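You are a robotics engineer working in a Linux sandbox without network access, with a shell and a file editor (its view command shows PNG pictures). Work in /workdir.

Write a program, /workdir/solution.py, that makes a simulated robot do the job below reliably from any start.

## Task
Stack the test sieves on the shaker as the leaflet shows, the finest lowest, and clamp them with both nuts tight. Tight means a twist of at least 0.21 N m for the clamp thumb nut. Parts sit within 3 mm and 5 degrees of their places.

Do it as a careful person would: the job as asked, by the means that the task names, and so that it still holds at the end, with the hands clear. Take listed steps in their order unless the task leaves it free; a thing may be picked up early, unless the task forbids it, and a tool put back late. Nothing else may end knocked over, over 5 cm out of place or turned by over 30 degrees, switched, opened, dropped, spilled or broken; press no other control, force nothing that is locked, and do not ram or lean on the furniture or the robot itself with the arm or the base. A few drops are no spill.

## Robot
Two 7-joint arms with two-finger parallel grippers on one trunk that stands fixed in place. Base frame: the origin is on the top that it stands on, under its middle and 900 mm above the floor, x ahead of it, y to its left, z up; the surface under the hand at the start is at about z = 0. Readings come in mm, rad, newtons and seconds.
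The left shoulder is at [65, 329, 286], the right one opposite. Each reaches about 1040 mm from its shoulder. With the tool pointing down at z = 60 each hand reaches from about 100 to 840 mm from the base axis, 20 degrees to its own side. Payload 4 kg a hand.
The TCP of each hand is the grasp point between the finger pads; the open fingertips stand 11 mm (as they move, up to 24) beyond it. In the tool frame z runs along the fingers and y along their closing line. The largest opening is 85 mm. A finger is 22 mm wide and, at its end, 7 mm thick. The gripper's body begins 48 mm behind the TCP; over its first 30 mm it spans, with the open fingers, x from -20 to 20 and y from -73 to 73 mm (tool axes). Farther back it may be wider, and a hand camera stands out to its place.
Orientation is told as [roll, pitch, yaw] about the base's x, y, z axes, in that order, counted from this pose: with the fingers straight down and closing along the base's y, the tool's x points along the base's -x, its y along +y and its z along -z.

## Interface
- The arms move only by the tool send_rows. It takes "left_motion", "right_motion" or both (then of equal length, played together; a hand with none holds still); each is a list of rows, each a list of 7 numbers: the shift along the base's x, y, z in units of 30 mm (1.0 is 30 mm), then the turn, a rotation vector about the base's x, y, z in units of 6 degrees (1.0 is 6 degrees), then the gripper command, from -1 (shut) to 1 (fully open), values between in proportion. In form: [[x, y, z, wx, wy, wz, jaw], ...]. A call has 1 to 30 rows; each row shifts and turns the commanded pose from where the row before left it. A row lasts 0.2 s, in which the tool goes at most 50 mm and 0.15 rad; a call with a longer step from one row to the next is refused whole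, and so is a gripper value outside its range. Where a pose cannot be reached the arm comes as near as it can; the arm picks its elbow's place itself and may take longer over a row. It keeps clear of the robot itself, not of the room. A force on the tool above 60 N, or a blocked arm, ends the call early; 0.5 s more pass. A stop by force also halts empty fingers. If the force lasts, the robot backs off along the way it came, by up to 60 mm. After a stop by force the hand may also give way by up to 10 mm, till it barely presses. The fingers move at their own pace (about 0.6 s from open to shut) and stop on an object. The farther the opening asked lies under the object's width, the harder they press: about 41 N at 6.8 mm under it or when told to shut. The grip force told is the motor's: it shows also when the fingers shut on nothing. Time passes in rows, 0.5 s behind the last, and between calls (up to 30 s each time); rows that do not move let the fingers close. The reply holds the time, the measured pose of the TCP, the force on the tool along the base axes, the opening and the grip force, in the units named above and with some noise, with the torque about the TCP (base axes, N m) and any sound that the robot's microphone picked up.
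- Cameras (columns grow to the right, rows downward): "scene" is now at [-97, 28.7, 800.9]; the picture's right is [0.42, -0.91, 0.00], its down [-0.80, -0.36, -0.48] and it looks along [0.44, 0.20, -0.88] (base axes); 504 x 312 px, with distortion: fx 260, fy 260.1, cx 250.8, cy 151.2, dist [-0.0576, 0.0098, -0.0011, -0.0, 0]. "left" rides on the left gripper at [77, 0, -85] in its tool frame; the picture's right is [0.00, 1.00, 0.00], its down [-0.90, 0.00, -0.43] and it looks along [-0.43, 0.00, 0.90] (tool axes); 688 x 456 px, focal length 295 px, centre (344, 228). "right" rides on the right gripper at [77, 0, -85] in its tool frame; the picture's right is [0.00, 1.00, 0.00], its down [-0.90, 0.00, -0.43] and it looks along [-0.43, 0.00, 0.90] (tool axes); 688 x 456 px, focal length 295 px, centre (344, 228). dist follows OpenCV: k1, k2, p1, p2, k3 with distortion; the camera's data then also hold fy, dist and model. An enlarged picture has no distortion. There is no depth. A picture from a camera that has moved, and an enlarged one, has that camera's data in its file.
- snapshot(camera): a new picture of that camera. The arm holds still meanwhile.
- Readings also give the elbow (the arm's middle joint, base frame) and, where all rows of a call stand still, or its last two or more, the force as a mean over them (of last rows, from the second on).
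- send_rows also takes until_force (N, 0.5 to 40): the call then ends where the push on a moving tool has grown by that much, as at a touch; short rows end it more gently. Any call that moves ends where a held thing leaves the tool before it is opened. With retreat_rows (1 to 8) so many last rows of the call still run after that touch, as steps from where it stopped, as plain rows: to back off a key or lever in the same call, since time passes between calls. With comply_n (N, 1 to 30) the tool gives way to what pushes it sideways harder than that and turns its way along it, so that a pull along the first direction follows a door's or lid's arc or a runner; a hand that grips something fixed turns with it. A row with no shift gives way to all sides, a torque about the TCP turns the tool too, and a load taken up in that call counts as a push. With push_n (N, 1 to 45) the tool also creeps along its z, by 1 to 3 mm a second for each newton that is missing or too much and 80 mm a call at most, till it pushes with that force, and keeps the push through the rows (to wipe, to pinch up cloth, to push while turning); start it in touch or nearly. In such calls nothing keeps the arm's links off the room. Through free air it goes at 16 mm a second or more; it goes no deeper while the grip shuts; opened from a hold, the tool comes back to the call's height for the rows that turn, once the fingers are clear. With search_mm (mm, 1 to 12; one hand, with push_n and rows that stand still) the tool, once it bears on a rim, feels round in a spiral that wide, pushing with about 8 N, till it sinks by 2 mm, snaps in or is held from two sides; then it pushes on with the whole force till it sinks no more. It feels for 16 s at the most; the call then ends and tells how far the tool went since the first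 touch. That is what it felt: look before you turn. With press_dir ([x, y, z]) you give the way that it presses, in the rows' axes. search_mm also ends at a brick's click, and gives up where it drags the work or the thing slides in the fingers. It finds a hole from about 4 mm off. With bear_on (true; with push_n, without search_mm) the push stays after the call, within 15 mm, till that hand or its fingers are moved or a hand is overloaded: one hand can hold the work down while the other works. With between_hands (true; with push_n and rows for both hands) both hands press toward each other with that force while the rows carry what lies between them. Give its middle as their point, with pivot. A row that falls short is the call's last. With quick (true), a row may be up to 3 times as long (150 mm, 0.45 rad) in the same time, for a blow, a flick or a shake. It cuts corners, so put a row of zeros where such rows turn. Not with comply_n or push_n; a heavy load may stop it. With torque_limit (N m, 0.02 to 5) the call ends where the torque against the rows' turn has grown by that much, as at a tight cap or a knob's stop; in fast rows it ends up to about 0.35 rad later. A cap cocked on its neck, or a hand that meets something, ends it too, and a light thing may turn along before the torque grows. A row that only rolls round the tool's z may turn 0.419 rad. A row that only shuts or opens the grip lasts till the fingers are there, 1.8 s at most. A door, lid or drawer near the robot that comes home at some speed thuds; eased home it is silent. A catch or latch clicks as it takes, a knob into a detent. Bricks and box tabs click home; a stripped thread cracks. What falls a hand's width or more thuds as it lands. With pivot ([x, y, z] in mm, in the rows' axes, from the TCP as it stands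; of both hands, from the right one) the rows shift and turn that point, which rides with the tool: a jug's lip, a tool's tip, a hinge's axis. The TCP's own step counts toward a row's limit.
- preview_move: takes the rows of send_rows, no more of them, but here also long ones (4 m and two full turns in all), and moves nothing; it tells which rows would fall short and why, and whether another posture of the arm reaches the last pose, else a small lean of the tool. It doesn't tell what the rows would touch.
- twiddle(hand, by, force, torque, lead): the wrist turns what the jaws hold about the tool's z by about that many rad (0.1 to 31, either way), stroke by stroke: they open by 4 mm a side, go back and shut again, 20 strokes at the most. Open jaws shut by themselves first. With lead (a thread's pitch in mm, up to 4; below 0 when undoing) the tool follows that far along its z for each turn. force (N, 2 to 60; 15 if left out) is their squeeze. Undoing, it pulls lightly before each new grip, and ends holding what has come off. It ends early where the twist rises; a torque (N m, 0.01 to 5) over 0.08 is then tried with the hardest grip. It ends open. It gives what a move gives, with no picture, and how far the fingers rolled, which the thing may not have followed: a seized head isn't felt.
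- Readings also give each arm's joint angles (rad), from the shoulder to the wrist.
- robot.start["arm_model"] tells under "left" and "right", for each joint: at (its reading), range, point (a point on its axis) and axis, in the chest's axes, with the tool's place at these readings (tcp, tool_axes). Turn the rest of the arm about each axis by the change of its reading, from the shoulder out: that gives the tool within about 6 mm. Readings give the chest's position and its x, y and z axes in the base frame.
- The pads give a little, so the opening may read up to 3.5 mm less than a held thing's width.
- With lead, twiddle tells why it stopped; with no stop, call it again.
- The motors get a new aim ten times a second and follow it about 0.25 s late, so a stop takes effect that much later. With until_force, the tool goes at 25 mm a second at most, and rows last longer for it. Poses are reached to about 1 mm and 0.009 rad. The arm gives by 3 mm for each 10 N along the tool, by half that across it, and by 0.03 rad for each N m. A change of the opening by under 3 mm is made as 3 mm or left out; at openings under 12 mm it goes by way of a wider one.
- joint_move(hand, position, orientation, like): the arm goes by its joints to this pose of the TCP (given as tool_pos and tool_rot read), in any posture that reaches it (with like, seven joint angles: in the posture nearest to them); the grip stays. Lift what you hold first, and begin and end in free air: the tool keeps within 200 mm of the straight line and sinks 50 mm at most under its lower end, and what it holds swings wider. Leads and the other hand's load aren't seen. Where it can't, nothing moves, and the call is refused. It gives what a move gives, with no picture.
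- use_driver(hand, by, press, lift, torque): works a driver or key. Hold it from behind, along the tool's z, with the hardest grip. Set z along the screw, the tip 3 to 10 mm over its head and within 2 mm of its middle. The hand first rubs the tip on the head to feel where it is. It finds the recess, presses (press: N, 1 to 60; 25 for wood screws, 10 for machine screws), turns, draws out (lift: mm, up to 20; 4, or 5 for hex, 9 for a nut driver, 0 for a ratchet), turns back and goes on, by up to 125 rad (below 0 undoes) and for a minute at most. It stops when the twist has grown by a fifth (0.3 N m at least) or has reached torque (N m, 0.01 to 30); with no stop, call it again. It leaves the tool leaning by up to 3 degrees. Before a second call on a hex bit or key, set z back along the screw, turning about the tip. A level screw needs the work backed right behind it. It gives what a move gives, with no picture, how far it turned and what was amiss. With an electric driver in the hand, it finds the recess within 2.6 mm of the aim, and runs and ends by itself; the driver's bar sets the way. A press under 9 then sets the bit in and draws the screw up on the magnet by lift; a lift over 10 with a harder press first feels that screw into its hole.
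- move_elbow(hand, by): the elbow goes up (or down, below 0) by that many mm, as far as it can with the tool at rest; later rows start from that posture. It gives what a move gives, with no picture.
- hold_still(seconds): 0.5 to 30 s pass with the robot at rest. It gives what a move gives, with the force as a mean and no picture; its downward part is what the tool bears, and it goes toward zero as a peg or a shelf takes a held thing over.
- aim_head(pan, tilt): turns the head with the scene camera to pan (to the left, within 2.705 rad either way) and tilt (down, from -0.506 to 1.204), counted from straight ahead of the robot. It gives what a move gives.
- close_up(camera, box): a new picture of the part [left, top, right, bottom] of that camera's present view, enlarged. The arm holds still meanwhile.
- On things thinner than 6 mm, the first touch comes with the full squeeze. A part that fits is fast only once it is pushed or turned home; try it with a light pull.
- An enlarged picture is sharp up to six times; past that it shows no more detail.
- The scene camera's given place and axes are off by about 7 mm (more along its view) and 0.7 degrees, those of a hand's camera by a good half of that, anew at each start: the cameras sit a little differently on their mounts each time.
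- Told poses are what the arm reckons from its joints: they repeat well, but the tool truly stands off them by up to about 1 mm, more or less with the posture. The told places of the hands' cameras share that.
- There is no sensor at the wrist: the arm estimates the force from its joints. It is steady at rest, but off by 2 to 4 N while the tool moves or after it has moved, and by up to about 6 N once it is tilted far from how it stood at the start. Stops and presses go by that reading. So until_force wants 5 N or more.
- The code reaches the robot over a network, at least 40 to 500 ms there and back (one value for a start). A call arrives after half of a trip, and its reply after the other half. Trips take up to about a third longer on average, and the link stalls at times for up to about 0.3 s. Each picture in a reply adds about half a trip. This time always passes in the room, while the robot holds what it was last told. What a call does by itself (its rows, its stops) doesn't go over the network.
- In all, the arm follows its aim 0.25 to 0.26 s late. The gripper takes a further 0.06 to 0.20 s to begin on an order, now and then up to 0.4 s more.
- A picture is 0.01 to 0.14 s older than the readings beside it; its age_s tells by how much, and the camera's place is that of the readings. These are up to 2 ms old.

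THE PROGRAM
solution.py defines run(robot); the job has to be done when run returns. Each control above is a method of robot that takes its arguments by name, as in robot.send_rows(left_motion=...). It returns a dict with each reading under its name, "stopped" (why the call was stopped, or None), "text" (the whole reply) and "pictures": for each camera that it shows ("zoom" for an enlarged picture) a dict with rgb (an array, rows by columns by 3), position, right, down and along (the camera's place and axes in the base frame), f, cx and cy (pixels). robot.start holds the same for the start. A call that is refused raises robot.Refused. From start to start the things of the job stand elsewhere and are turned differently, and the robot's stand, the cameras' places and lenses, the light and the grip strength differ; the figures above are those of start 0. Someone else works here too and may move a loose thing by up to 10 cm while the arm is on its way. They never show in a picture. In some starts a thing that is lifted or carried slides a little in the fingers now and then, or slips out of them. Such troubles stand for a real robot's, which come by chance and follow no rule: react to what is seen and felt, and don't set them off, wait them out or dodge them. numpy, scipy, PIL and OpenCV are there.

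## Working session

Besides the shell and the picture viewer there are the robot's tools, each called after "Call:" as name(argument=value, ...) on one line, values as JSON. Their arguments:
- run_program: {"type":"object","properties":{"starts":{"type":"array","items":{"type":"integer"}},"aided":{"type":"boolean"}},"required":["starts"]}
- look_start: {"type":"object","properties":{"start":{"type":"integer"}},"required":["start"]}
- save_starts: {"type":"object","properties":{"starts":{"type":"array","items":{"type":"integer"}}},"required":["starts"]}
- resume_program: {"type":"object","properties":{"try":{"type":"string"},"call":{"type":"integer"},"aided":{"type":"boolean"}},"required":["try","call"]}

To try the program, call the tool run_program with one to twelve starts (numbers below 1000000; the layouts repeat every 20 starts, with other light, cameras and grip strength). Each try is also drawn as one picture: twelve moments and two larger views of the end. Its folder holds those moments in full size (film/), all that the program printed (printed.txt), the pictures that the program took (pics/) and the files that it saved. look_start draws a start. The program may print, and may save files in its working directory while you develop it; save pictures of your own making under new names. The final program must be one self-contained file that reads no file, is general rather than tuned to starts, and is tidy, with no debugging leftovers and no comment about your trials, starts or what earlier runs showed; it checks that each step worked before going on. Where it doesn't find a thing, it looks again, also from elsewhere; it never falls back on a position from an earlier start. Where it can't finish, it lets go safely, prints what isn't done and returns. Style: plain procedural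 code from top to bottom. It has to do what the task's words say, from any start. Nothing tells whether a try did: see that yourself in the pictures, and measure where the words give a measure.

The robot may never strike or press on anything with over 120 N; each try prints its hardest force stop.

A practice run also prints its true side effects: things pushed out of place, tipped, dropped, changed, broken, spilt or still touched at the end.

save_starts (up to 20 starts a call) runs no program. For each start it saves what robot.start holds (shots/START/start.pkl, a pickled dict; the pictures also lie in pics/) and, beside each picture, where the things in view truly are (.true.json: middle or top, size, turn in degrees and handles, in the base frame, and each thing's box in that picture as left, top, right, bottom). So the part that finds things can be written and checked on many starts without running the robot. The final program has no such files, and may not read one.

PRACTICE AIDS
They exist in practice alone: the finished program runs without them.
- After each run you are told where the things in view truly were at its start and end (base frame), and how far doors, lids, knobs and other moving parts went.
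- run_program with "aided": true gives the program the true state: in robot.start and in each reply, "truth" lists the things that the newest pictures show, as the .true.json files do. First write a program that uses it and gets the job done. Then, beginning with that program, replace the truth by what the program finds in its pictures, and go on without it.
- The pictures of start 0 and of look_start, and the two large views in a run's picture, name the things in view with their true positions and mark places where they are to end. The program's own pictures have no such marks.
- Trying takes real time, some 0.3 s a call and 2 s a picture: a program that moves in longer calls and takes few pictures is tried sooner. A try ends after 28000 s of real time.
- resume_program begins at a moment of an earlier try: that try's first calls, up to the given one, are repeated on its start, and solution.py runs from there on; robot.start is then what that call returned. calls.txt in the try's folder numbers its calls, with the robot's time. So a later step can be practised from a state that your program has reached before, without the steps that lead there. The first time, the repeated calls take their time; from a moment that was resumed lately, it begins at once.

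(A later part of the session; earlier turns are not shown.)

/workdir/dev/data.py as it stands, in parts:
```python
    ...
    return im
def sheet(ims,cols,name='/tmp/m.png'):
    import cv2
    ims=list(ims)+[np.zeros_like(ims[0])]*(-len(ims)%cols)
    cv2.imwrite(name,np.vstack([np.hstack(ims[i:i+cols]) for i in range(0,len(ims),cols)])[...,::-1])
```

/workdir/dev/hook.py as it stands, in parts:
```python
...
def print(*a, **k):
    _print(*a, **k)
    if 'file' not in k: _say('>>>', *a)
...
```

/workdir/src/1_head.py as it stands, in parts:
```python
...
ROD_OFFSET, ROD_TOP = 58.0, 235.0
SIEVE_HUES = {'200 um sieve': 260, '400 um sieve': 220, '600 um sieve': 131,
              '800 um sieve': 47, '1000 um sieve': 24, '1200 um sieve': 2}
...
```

Call:
run_program(starts=[80,81,82,83,84])

```text
start 80: the program ran to its end; ended at 1712 s after 791 calls; force stops 0; side effects: none; picture: runs/027_start80/film.png
truly, at the start (base frame, mm): sieve shaker middle [394.0, 78.0, 123.0], turned -131.0 degrees; catch pan middle [435.0, -227.0, 25.0], turned 67.0 degrees; test sieve middle [415.0, 230.0, 25.0], turned -90.0 degrees; test sieve middle [262.0, -96.0, 25.0], turned 136.0 degrees; test sieve middle [307.0, 364.0, 25.0], turned -157.0 degrees; test sieve middle [394.0, -94.0, 25.0], turned 12.0 degrees; test sieve middle [323.0, 230.0, 25.0], turned -10.0 degrees; test sieve middle [313.0, -196.0, 25.0], turned -81.0 degrees; sieve lid middle [402.0, 353.0, 24.0], turned -119.0 degrees; clamp bar middle [250.0, 80.0, 25.0], turned -90.0 degrees; clamp thumb nut middle [171.0, 338.0, 8.0], turned 24.0 degrees; clamp thumb nut middle [193.0, -209.0, 10.0], turned 27.0 degrees; print key middle [593.0, -60.0, 79.0], slid to -0.0 (shut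 0.0, open 3.0); sieve board middle [335.0, 80.0, 10.0], turned -90.0 degrees; sieve stack leaflet middle [606.0, 281.0, 133.0], turned -90.0 degrees; roasted bean jar middle [410.0, 450.0, 50.0], turned -90.0 degrees
truly, at the end (base frame, mm): sieve shaker middle [394.0, 78.0, 123.0], turned -131.0 degrees; catch pan middle [394.0, 77.0, 59.0], turned 136.0 degrees; test sieve middle [395.0, 78.0, 79.0], turned -26.0 degrees; test sieve middle [395.0, 78.0, 99.0], turned -96.0 degrees; test sieve middle [395.0, 78.0, 119.0], turned 106.0 degrees; test sieve middle [395.0, 79.0, 139.0], turned 141.0 degrees; test sieve middle [395.0, 78.0, 159.0], turned -52.0 degrees; test sieve middle [394.0, 78.0, 179.0], turned -40.0 degrees; sieve lid middle [394.0, 78.0, 198.0], turned -23.0 degrees; clamp bar middle [394.0, 78.0, 215.0], turned 49.0 degrees; clamp thumb nut middle [433.0, 121.0, 228.0], turned 125.0 degrees; clamp thumb nut middle [356.0, 34.0, 228.0], turned 180.0 degrees; probe thermometer middle [249.0, 543.0, 9.0], turned -100.0 degrees; sample pouch middle [320.0, -545.0, 6.0]; teal t-shirt middle [98.0, 834.0, 32.0], its own corners (two of the hem, then the upper outer ends) [[19.0, 829.0, 1.0], [91.0, 839.0, 1.0], [148.0, 736.0, 1.0], [43.0, 911.0, 1.0]], the middle of its top edge [182.0, 812.0, 5.0], 20% lying open; cup of grounds middle [370.0, 580.0, 33.0], turned -90.0 degrees
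truly, parts that move: print key slides from 0 (shut) to 3 (open) mm: -0 at the start, -0 to -0 on the way, -0 at the end; label printer cover turns from 0 (shut) to 95 (open) degrees: -0 at the start, -0 to -0 on the way, -0 at the end; sealer jaw turns from -24 (shut) to 0 (open) degrees: -24 at the start, -24 to -24 on the way, -24 at the end; grinder crank turns from 0 (shut) to 360 (open) degrees: -0 at the start, -0 to -0 on the way, -0 at the end; sealer timer dial turns from 0 (shut) to 100 (open) degrees: 0 at the start, 0 to 0 on the way, 0 at the end
Trouble: the pan slipped out of the fingers
The sieves are stacked and both nuts are tight.

start 81: the program ran to its end; ended at 1415 s after 603 calls; force stops 0; side effects: none; picture: runs/027_start81/film.png
truly, at the start (base frame, mm): sieve shaker middle [350.0, -20.0, 123.0], turned -90.0 degrees; catch pan middle [300.0, -186.0, 25.0], turned 75.0 degrees; test sieve middle [420.0, 154.0, 25.0], turned 82.0 degrees; test sieve middle [384.0, -193.0, 25.0], turned -95.0 degrees; test sieve middle [194.0, 182.0, 22.0], turned 15.0 degrees; test sieve middle [207.0, -263.0, 25.0], turned 145.0 degrees; test sieve middle [323.0, 130.0, 25.0], turned -10.0 degrees; test sieve middle [214.0, -174.0, 25.0], turned 2.0 degrees; sieve lid middle [461.0, -39.0, 24.0], turned -107.0 degrees; clamp bar middle [250.0, -20.0, 25.0], turned -90.0 degrees; clamp thumb nut middle [243.0, 115.0, 20.0], turned -90.0 degrees; clamp thumb nut middle [181.0, -378.0, 8.0], turned 72.0 degrees; print key middle [593.0, -160.0, 79.0], slid to -0.0 (shut 0.0, open 3.0); sealer jaw middle [640.0, -451.0, 160.0], turned to -24.0 degrees (shut -24.0, open 0.0); label printer cover middle [661.0, -120.0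, 91.0], turned to -0.0 degrees (shut 0.0, open 95.0); label printer middle [610.0, -120.0, 51.0], turned -90.0 degrees
truly, at the end (base frame, mm): sieve shaker middle [350.0, -20.0, 123.0], turned -90.0 degrees; catch pan middle [350.0, -19.0, 59.0], turned 84.0 degrees; test sieve middle [350.0, -19.0, 79.0], turned -103.0 degrees; test sieve middle [350.0, -20.0, 99.0], turned 67.0 degrees; test sieve middle [350.0, -20.0, 119.0], turned 165.0 degrees; test sieve middle [350.0, -20.0, 139.0], turned 35.0 degrees; test sieve middle [351.0, -21.0, 159.0], turned 59.0 degrees; test sieve middle [350.0, -21.0, 179.0], turned 41.0 degrees; sieve lid middle [350.0, -21.0, 198.0], turned -57.0 degrees; clamp bar middle [350.0, -20.0, 215.0], turned -90.0 degrees; clamp thumb nut middle [350.0, 38.0, 228.0], turned -156.0 degrees; clamp thumb nut middle [350.0, -78.0, 228.0], turned 109.0 degrees; teal t-shirt middle [98.0, 734.0, 32.0], its own corners (two of the hem, then the upper outer ends) [[19.0, 729.0, 1.0], [91.0, 739.0, 1.0], [147.0, 636.0, 1.0], [43.0, 811.0, 1.0]], the middle of its top edge [182.0, 712.0, 5.0], 20% lying open; bench brush middle [250.0, 670.0, 7.0], turned -82.0 degrees; probe thermometer middle [249.0, 443.0, 9.0], turned -100.0 degrees; sample pouch middle [320.0, -645.0, 6.0]
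truly, parts that move: print key slides from 0 (shut) to 3 (open) mm: -0 at the start, -0 to -0 on the way, -0 at the end; sealer jaw turns from -24 (shut) to 0 (open) degrees: -24 at the start, -24 to -24 on the way, -24 at the end; label printer cover turns from 0 (shut) to 95 (open) degrees: -0 at the start, -0 to -0 on the way, -0 at the end; grinder crank turns from 0 (shut) to 360 (open) degrees: -0 at the start, -0 to -0 on the way, -0 at the end; sealer timer dial turns from 0 (shut) to 100 (open) degrees: 0 at the start, 0 to 0 on the way, 0 at the end
The sieves are stacked and both nuts are tight.

start 82: the program ran to its end; ended at 1386 s after 603 calls; force stops 0; side effects: none; picture: runs/027_start82/film.png
truly, at the start (base frame, mm): sieve shaker middle [350.0, 80.0, 123.0], turned -90.0 degrees; catch pan middle [363.0, -66.0, 25.0], turned -75.0 degrees; test sieve middle [439.0, 252.0, 25.0], turned -55.0 degrees; test sieve middle [211.0, -57.0, 25.0], turned 17.0 degrees; test sieve middle [303.0, 340.0, 25.0], turned 97.0 degrees; test sieve middle [452.0, -39.0, 25.0], turned 32.0 degrees; test sieve middle [323.0, 230.0, 25.0], turned -10.0 degrees; test sieve middle [327.0, -223.0, 25.0], turned -167.0 degrees; sieve lid middle [440.0, 349.0, 24.0], turned -108.0 degrees; clamp bar middle [250.0, 80.0, 25.0], turned -90.0 degrees; clamp thumb nut middle [235.0, 238.0, 20.0], turned -32.0 degrees; clamp thumb nut middle [235.0, -195.0, 20.0], turned -90.0 degrees; roasted bean jar middle [410.0, 450.0, 50.0], turned -90.0 degrees; print key middle [593.0, -60.0, 79.0], slid to -0.0 (shut 0.0, open 3.0); sieve stack leaflet middle [636.0, 309.0, 133.0], turned -83.0 degrees; label printer cover middle [661.0, -20.0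, 91.0], turned to -0.0 degrees (shut 0.0, open 95.0)
truly, at the end (base frame, mm): sieve shaker middle [350.0, 80.0, 123.0], turned -90.0 degrees; catch pan middle [350.0, 80.0, 59.0], turned 35.0 degrees; test sieve middle [350.0, 80.0, 79.0], turned 119.0 degrees; test sieve middle [350.0, 80.0, 99.0], turned -1.0 degrees; test sieve middle [350.0, 79.0, 119.0], turned -40.0 degrees; test sieve middle [350.0, 80.0, 139.0], turned 75.0 degrees; test sieve middle [351.0, 80.0, 159.0], turned -28.0 degrees; test sieve middle [351.0, 79.0, 179.0], turned 101.0 degrees; sieve lid middle [351.0, 80.0, 198.0], turned -170.0 degrees; clamp bar middle [351.0, 79.0, 215.0], turned -90.0 degrees; clamp thumb nut middle [350.0, 22.0, 228.0], turned 117.0 degrees; clamp thumb nut middle [350.0, 138.0, 228.0], turned -15.0 degrees; probe thermometer middle [248.0, 543.0, 9.0], turned -100.0 degrees; sample pouch middle [320.0, -545.0, 6.0]; teal t-shirt middle [98.0, 834.0, 32.0], its own corners (two of the hem, then the upper outer ends) [[19.0, 829.0, 1.0], [91.0, 839.0, 1.0], [147.0, 736.0, 1.0], [43.0, 911.0, 1.0]], the middle of its top edge [182.0, 812.0, 5.0], 20% lying open; cup of grounds middle [370.0, 580.0, 33.0], turned -90.0 degrees
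truly, parts that move: print key slides from 0 (shut) to 3 (open) mm: -0 at the start, -0 to -0 on the way, -0 at the end; label printer cover turns from 0 (shut) to 95 (open) degrees: -0 at the start, -0 to -0 on the way, -0 at the end; sealer jaw turns from -24 (shut) to 0 (open) degrees: -24 at the start, -24 to -24 on the way, -24 at the end; grinder crank turns from 0 (shut) to 360 (open) degrees: -0 at the start, -0 to -0 on the way, -0 at the end; sealer timer dial turns from 0 (shut) to 100 (open) degrees: 0 at the start, 0 to 0 on the way, 0 at the end
The sieves are stacked and both nuts are tight.

start 83: the program ran to its end; ended at 2365 s after 992 calls; force stops 0; side effects: none; picture: runs/027_start83/film.png
truly, at the start (base frame, mm): sieve shaker middle [350.0, -20.0, 123.0], turned -90.0 degrees; catch pan middle [330.0, -187.0, 25.0], turned -176.0 degrees; test sieve middle [353.0, 233.0, 25.0], turned -68.0 degrees; test sieve middle [423.0, -168.0, 25.0], turned -35.0 degrees; test sieve middle [249.0, 133.0, 25.0], turned -173.0 degrees; test sieve middle [230.0, -157.0, 25.0], turned -44.0 degrees; test sieve middle [463.0, 39.0, 25.0], turned -22.0 degrees; test sieve middle [307.0, -310.0, 25.0], turned 108.0 degrees; sieve lid middle [446.0, 218.0, 24.0], turned 59.0 degrees; clamp bar middle [250.0, -20.0, 25.0], turned -90.0 degrees; clamp thumb nut middle [221.0, 304.0, 10.0], turned -115.0 degrees; clamp thumb nut middle [213.0, -357.0, 8.0], turned -177.0 degrees; sieve stack leaflet middle [618.0, 174.0, 133.0], turned -88.0 degrees; print key middle [593.0, -160.0, 79.0], slid to -0.0 (shut 0.0, open 3.0); roasted bean jar middle [410.0, 350.0, 50.0], turned -90.0 degrees; sealer jaw middle [640.0, -451.0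, 160.0], turned to -24.0 degrees (shut -24.0, open 0.0)
truly, at the end (base frame, mm): sieve shaker middle [350.0, -20.0, 123.0], turned -90.0 degrees; catch pan middle [350.0, -20.0, 59.0], turned -157.0 degrees; test sieve middle [350.0, -19.0, 79.0], turned -50.0 degrees; test sieve middle [350.0, -19.0, 99.0], turned -147.0 degrees; test sieve middle [350.0, -19.0, 119.0], turned 137.0 degrees; test sieve middle [350.0, -19.0, 139.0], turned 12.0 degrees; test sieve middle [350.0, -20.0, 159.0], turned -132.0 degrees; test sieve middle [350.0, -20.0, 179.0], turned 170.0 degrees; sieve lid middle [350.0, -20.0, 198.0], turned -113.0 degrees; clamp bar middle [351.0, -19.0, 215.0], turned -90.0 degrees; clamp thumb nut middle [350.0, -78.0, 228.0], turned -14.0 degrees; clamp thumb nut middle [350.0, 38.0, 228.0], turned -35.0 degrees; teal t-shirt middle [98.0, 734.0, 32.0], its own corners (two of the hem, then the upper outer ends) [[19.0, 729.0, 1.0], [91.0, 739.0, 1.0], [148.0, 636.0, 1.0], [43.0, 811.0, 1.0]], the middle of its top edge [182.0, 712.0, 5.0], 20% lying open; bench brush middle [250.0, 670.0, 7.0], turned -82.0 degrees; probe thermometer middle [249.0, 443.0, 9.0], turned -100.0 degrees; sample pouch middle [320.0, -645.0, 6.0]
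truly, parts that move: print key slides from 0 (shut) to 3 (open) mm: -0 at the start, -0 to -0 on the way, -0 at the end; sealer jaw turns from -24 (shut) to 0 (open) degrees: -24 at the start, -24 to -24 on the way, -24 at the end; grinder crank turns from 0 (shut) to 360 (open) degrees: -0 at the start, -0 to -0 on the way, -0 at the end; label printer cover turns from 0 (shut) to 95 (open) degrees: -0 at the start, -0 to -0 on the way, -0 at the end; sealer timer dial turns from 0 (shut) to 100 (open) degrees: 0 at the start, 0 to 0 on the way, 0 at the end
Trouble: the lid slipped out of the fingers
Trouble: the lid slipped out of the fingers
Trouble: the lid slipped out of the fingers
Trouble: the first nut slipped out of the fingers
The sieves are stacked and both nuts are tight.

start 84: the program ran to its end; ended at 1427 s after 685 calls; force stops 0; side effects: none; picture: runs/027_start84/film.png
truly, at the start (base frame, mm): sieve shaker middle [350.0, 30.0, 123.0], turned -90.0 degrees; catch pan middle [427.0, -278.0, 25.0], turned 108.0 degrees; test sieve middle [436.0, 156.0, 25.0], turned 96.0 degrees; test sieve middle [196.0, -174.0, 22.0], turned -139.0 degrees; test sieve middle [307.0, 287.0, 25.0], turned -12.0 degrees; test sieve middle [419.0, -134.0, 25.0], turned 141.0 degrees; test sieve middle [349.0, 166.0, 25.0], turned 105.0 degrees; test sieve middle [318.0, -241.0, 25.0], turned -124.0 degrees; sieve lid middle [420.0, 311.0, 24.0], turned -104.0 degrees; clamp bar middle [250.0, 30.0, 25.0], turned -90.0 degrees; clamp thumb nut middle [169.0, 289.0, 8.0], turned 77.0 degrees; clamp thumb nut middle [209.0, -268.0, 20.0], turned -161.0 degrees; print key middle [593.0, -110.0, 79.0], slid to -0.0 (shut 0.0,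 open 3.0); label printer cover middle [661.0, -70.0, 91.0], turned to -0.0 degrees (shut 0.0, open 95.0); sieve stack leaflet middle [635.0, 238.0, 133.0], turned -88.0 degrees; label printer middle [610.0, -70.0, 51.0], turned -90.0 degrees
truly, at the end (base frame, mm): sieve shaker middle [350.0, 30.0, 123.0], turned -90.0 degrees; catch pan middle [350.0, 30.0, 59.0], turned -13.0 degrees; test sieve middle [350.0, 30.0, 79.0], turned -51.0 degrees; test sieve middle [351.0, 30.0, 99.0], turned 109.0 degrees; test sieve middle [351.0, 30.0, 119.0], turned -125.0 degrees; test sieve middle [351.0, 29.0, 139.0], turned -45.0 degrees; test sieve middle [350.0, 29.0, 159.0], turned -24.0 degrees; test sieve middle [350.0, 29.0, 179.0], turned 134.0 degrees; sieve lid middle [351.0, 28.0, 198.0], turned -93.0 degrees; clamp bar middle [351.0, 30.0, 215.0], turned 90.0 degrees; clamp thumb nut middle [350.0, -28.0, 228.0], turned 13.0 degrees; clamp thumb nut middle [350.0, 88.0, 228.0], turned 162.0 degrees; probe thermometer middle [249.0, 493.0, 9.0], turned -100.0 degrees; teal t-shirt middle [98.0, 784.0, 32.0], its own corners (two of the hem, then the upper outer ends) [[19.0, 779.0, 1.0], [91.0, 789.0, 1.0], [148.0, 686.0, 1.0], [43.0, 861.0, 1.0]], the middle of its top edge [182.0, 762.0, 5.0], 20% lying open; sample pouch middle [320.0, -595.0, 6.0]; cup of grounds middle [370.0, 530.0, 33.0], turned -90.0 degrees
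truly, parts that move: print key slides from 0 (shut) to 3 (open) mm: -0 at the start, -0 to -0 on the way, -0 at the end; label printer cover turns from 0 (shut) to 95 (open) degrees: -0 at the start, -0 to -0 on the way, -0 at the end; sealer jaw turns from -24 (shut) to 0 (open) degrees: -24 at the start, -24 to -24 on the way, -24 at the end; grinder crank turns from 0 (shut) to 360 (open) degrees: -0 at the start, -0 to -0 on the way, -0 at the end; sealer timer dial turns from 0 (shut) to 100 (open) degrees: 0 at the start, 0 to 0 on the way, 0 at the end
The sieves are stacked and both nuts are tight.
```

```bash
cd /workdir; cp solution.py /tmp/final_v1.py; cp -r src /tmp/src_v4; ls runs/027_start80/film | tr '\n' ' '; python3 -c "
from PIL import Image
print(Image.open('runs/027_start80/film.png').size)
import glob
for f in sorted(glob.glob('runs/027_start80/film/*'))[-3:]: print(f,Image.open(f).size)"; ls runs/027_start80/pics | tail -4
```

```text
00_0s.png 01_50s.png 02_98s.png 03_170s.png 04_241s.png 05_400s.png 06_553s.png 07_843s.png 08_988s.png 09_1226s.png 10_1532s.png 11_1712s.png (1280, 1000)
runs/027_start80/film/09_1226s.png (640, 400)
runs/027_start80/film/10_1532s.png (640, 400)
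runs/027_start80/film/11_1712s.png (640, 400)
840_zoom.json
840_zoom.png
842_zoom.json
842_zoom.png
```

View /workdir/runs/027_start83/film.png

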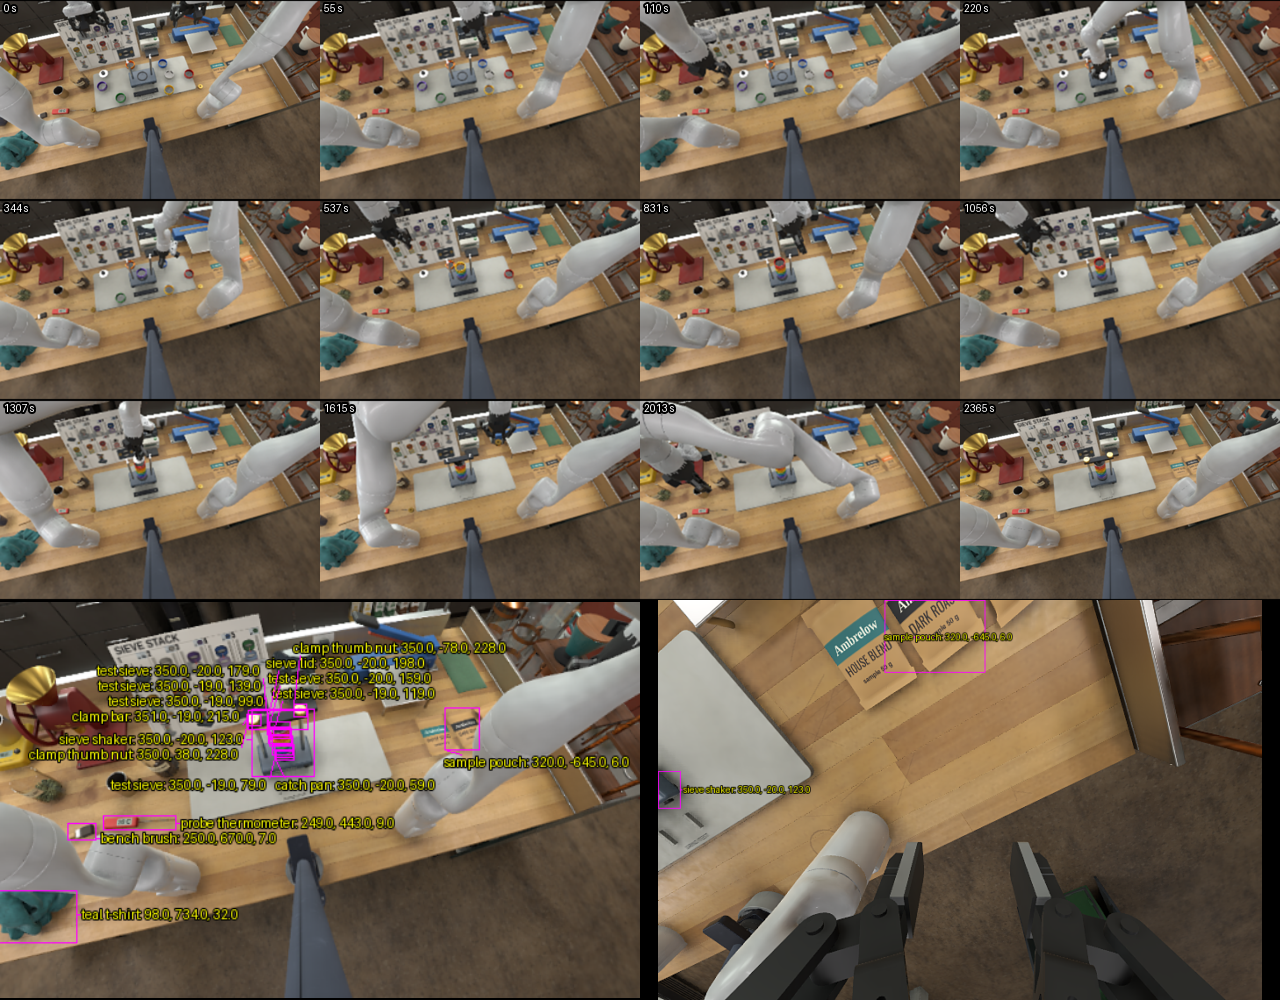

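```bash
cd /workdir; cat > dev/ends.py <<'E'
import sys,glob,cv2,numpy as np,os
rows=[]
for d in sys.argv[1:]:
    fs=sorted(glob.glob(d+'/pics/*_zoom.png'),key=lambda f:int(os.path.basename(f).split('_')[0]))
    t=[cv2.resize(cv2.imread(f)[:,116:572] if cv2.imread(f).shape[1]==688 else cv2.imread(f),(260,260)) for f in (fs[-3],fs[-1])]
    e=cv2.imread(sorted(glob.glob(d+'/film/*'))[-1]); t.append(cv2.resize(e[50:250,200:400],(260,260),interpolation=cv2.INTER_CUBIC))
    r=np.vstack(t); cv2.putText(r,d.split('_')[-1],(3,16),0,0.6,(0,255,255),2); rows.append(r)
cv2.imwrite('/tmp/m.png',np.hstack(rows))
E
python3 dev/ends.py runs/027_start8[0-4]
```

```text
(no output)
```

View /tmp/m.png

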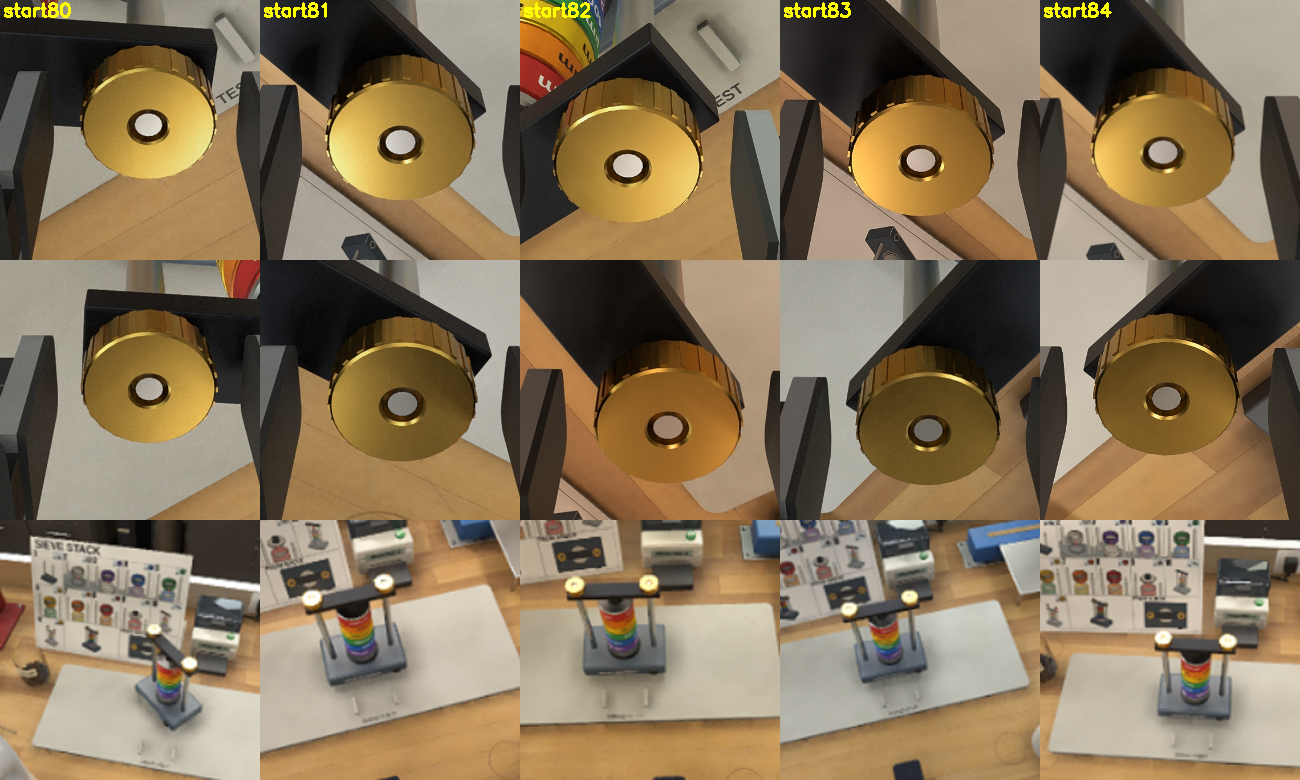

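```bash
cd /workdir; python3 - <<'E'
import glob,cv2,numpy as np,os,json
d='runs/027_start83'
fs=sorted(glob.glob(d+'/pics/*_zoom.png'),key=lambda f:int(os.path.basename(f).split('_')[0]))
print([os.path.basename(f).split('_')[0] for f in fs][78:125])
sel=fs[80:116]
t=[]
for f in sel:
    im=cv2.resize(cv2.imread(f)[:,116:572],(180,180)); cv2.putText(im,os.path.basename(f).split('_')[0],(3,16),0,0.5,(0,255,255),1); t.append(im)
cv2.imwrite('/tmp/m.png',np.vstack([np.hstack(t[i:i+9]) for i in range(0,36,9)]))
E
grep -h "slipped" runs/0*/printed.txt | sort | uniq -c | sort -rn; for d in runs/0*/; do n=$(grep -c slipped $d/printed.txt 2>/dev/null); [ "${n:-0}" -gt 0 ] && echo $d $(grep -o "the .* slipped" $d/printed.txt | sed 's/the //; s/ slipped/,/; s/ um sieve//'); done
```

```text
['668', '672', '677', '683', '684', '685', '686', '690', '698', '704', '708', '712', '717', '721', '722', '723', '726', '732', '748', '752', '756', '828', '833', '837', '842', '849', '850', '853', '859', '863', '865', '871', '873', '878', '880', '886', '888', '955', '960', '964', '970', '976', '977', '980', '986', '988', '993']
      4 Trouble: the lid slipped out of the fingers
      4 Trouble: the first nut slipped out of the fingers
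      3 Trouble: the 200 um sieve slipped out of the fingers
      2 Trouble: the second nut slipped out of the fingers
      2 Trouble: the pan slipped out of the fingers
      1 Trouble: the 1000 um sieve slipped out of the fingers
runs/016_start66/ 200,
runs/018_start73/ 200, second nut,
runs/023_start72/ lid,
runs/023_start73/ 200,
runs/024_start78/ first nut, first nut,
runs/024_start79/ pan, 1000, second nut,
runs/025_start78/ first nut,
runs/027_start80/ pan,
runs/027_start83/ lid, lid, lid, first nut,
```

View /tmp/m.png

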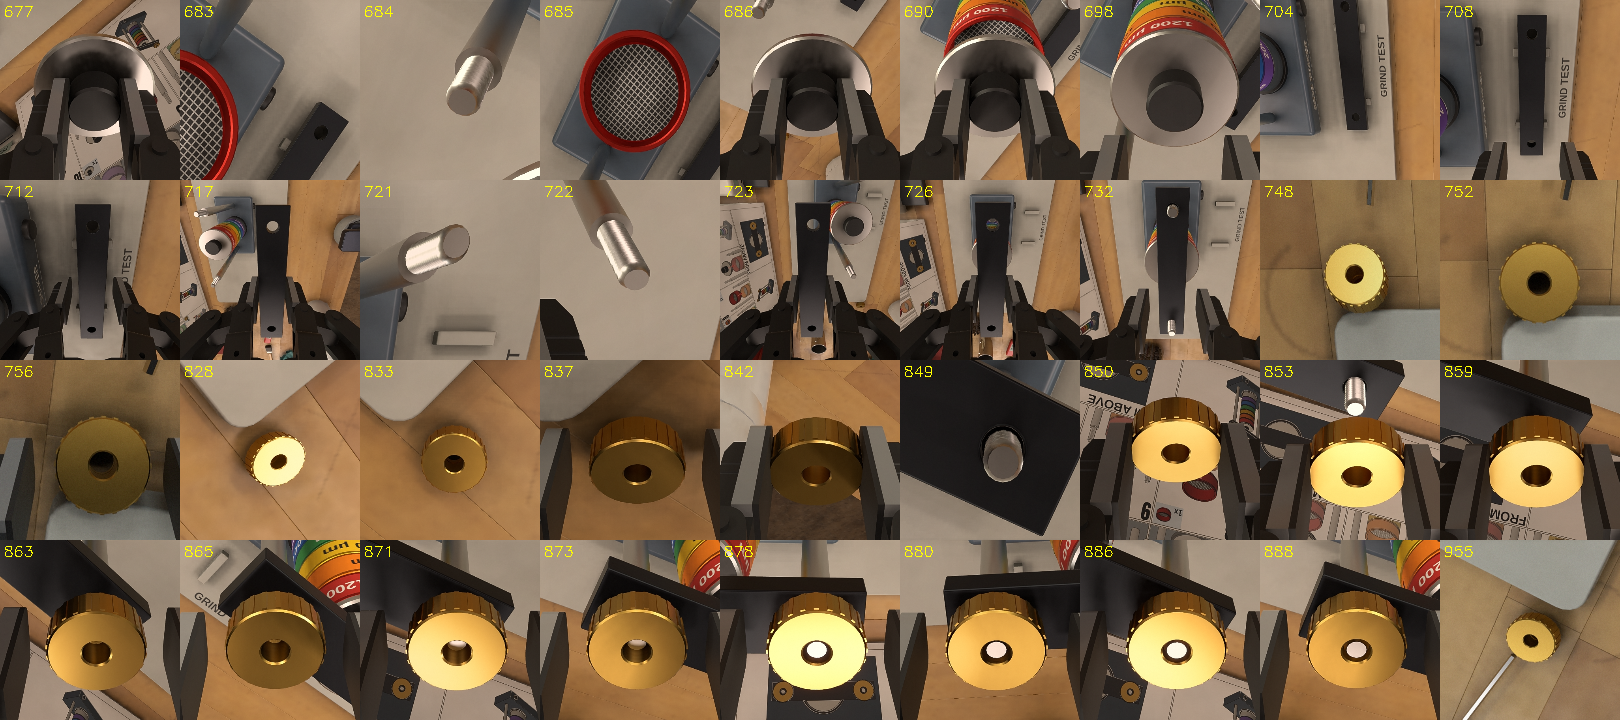

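```bash
cd /workdir; python3 - <<'E'
import glob,cv2,numpy as np,os,json
d='runs/027_start83'
fs=sorted(glob.glob(d+'/pics/*_zoom.png'),key=lambda f:int(os.path.basename(f).split('_')[0]))
t=[]
for f in fs[68:80]:
    im=cv2.resize(cv2.imread(f)[:,116:572],(260,260)); cv2.putText(im,os.path.basename(f).split('_')[0],(3,16),0,0.5,(0,255,255),1); t.append(im)
cv2.imwrite('/tmp/m.png',np.vstack([np.hstack(t[i:i+6]) for i in range(0,12,6)]))
E
```

```text
(no output)
```

View /tmp/m.png

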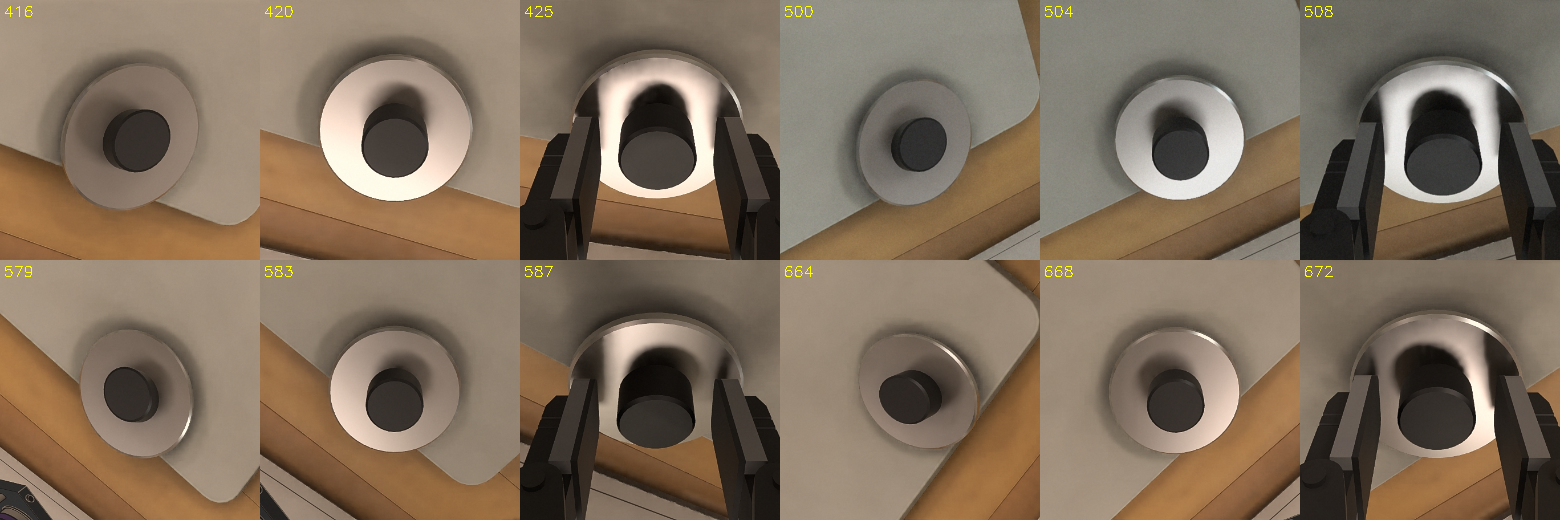

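```bash
cd /workdir; ls; cmp solution.py /tmp/final_v1.py && echo same; wc -l solution.py; ls runs | tail -20
```

```text
dev
pics
runs
shots
solution.py
src
start0
same
1454 solution.py
021_start72
022_start68
023_start68
023_start69
023_start72
023_start73
024_start74
024_start75
024_start76
024_start77
024_start78
024_start79
025_start78
026_start503
026_start510
027_start80
027_start81
027_start82
027_start83
027_start84
```

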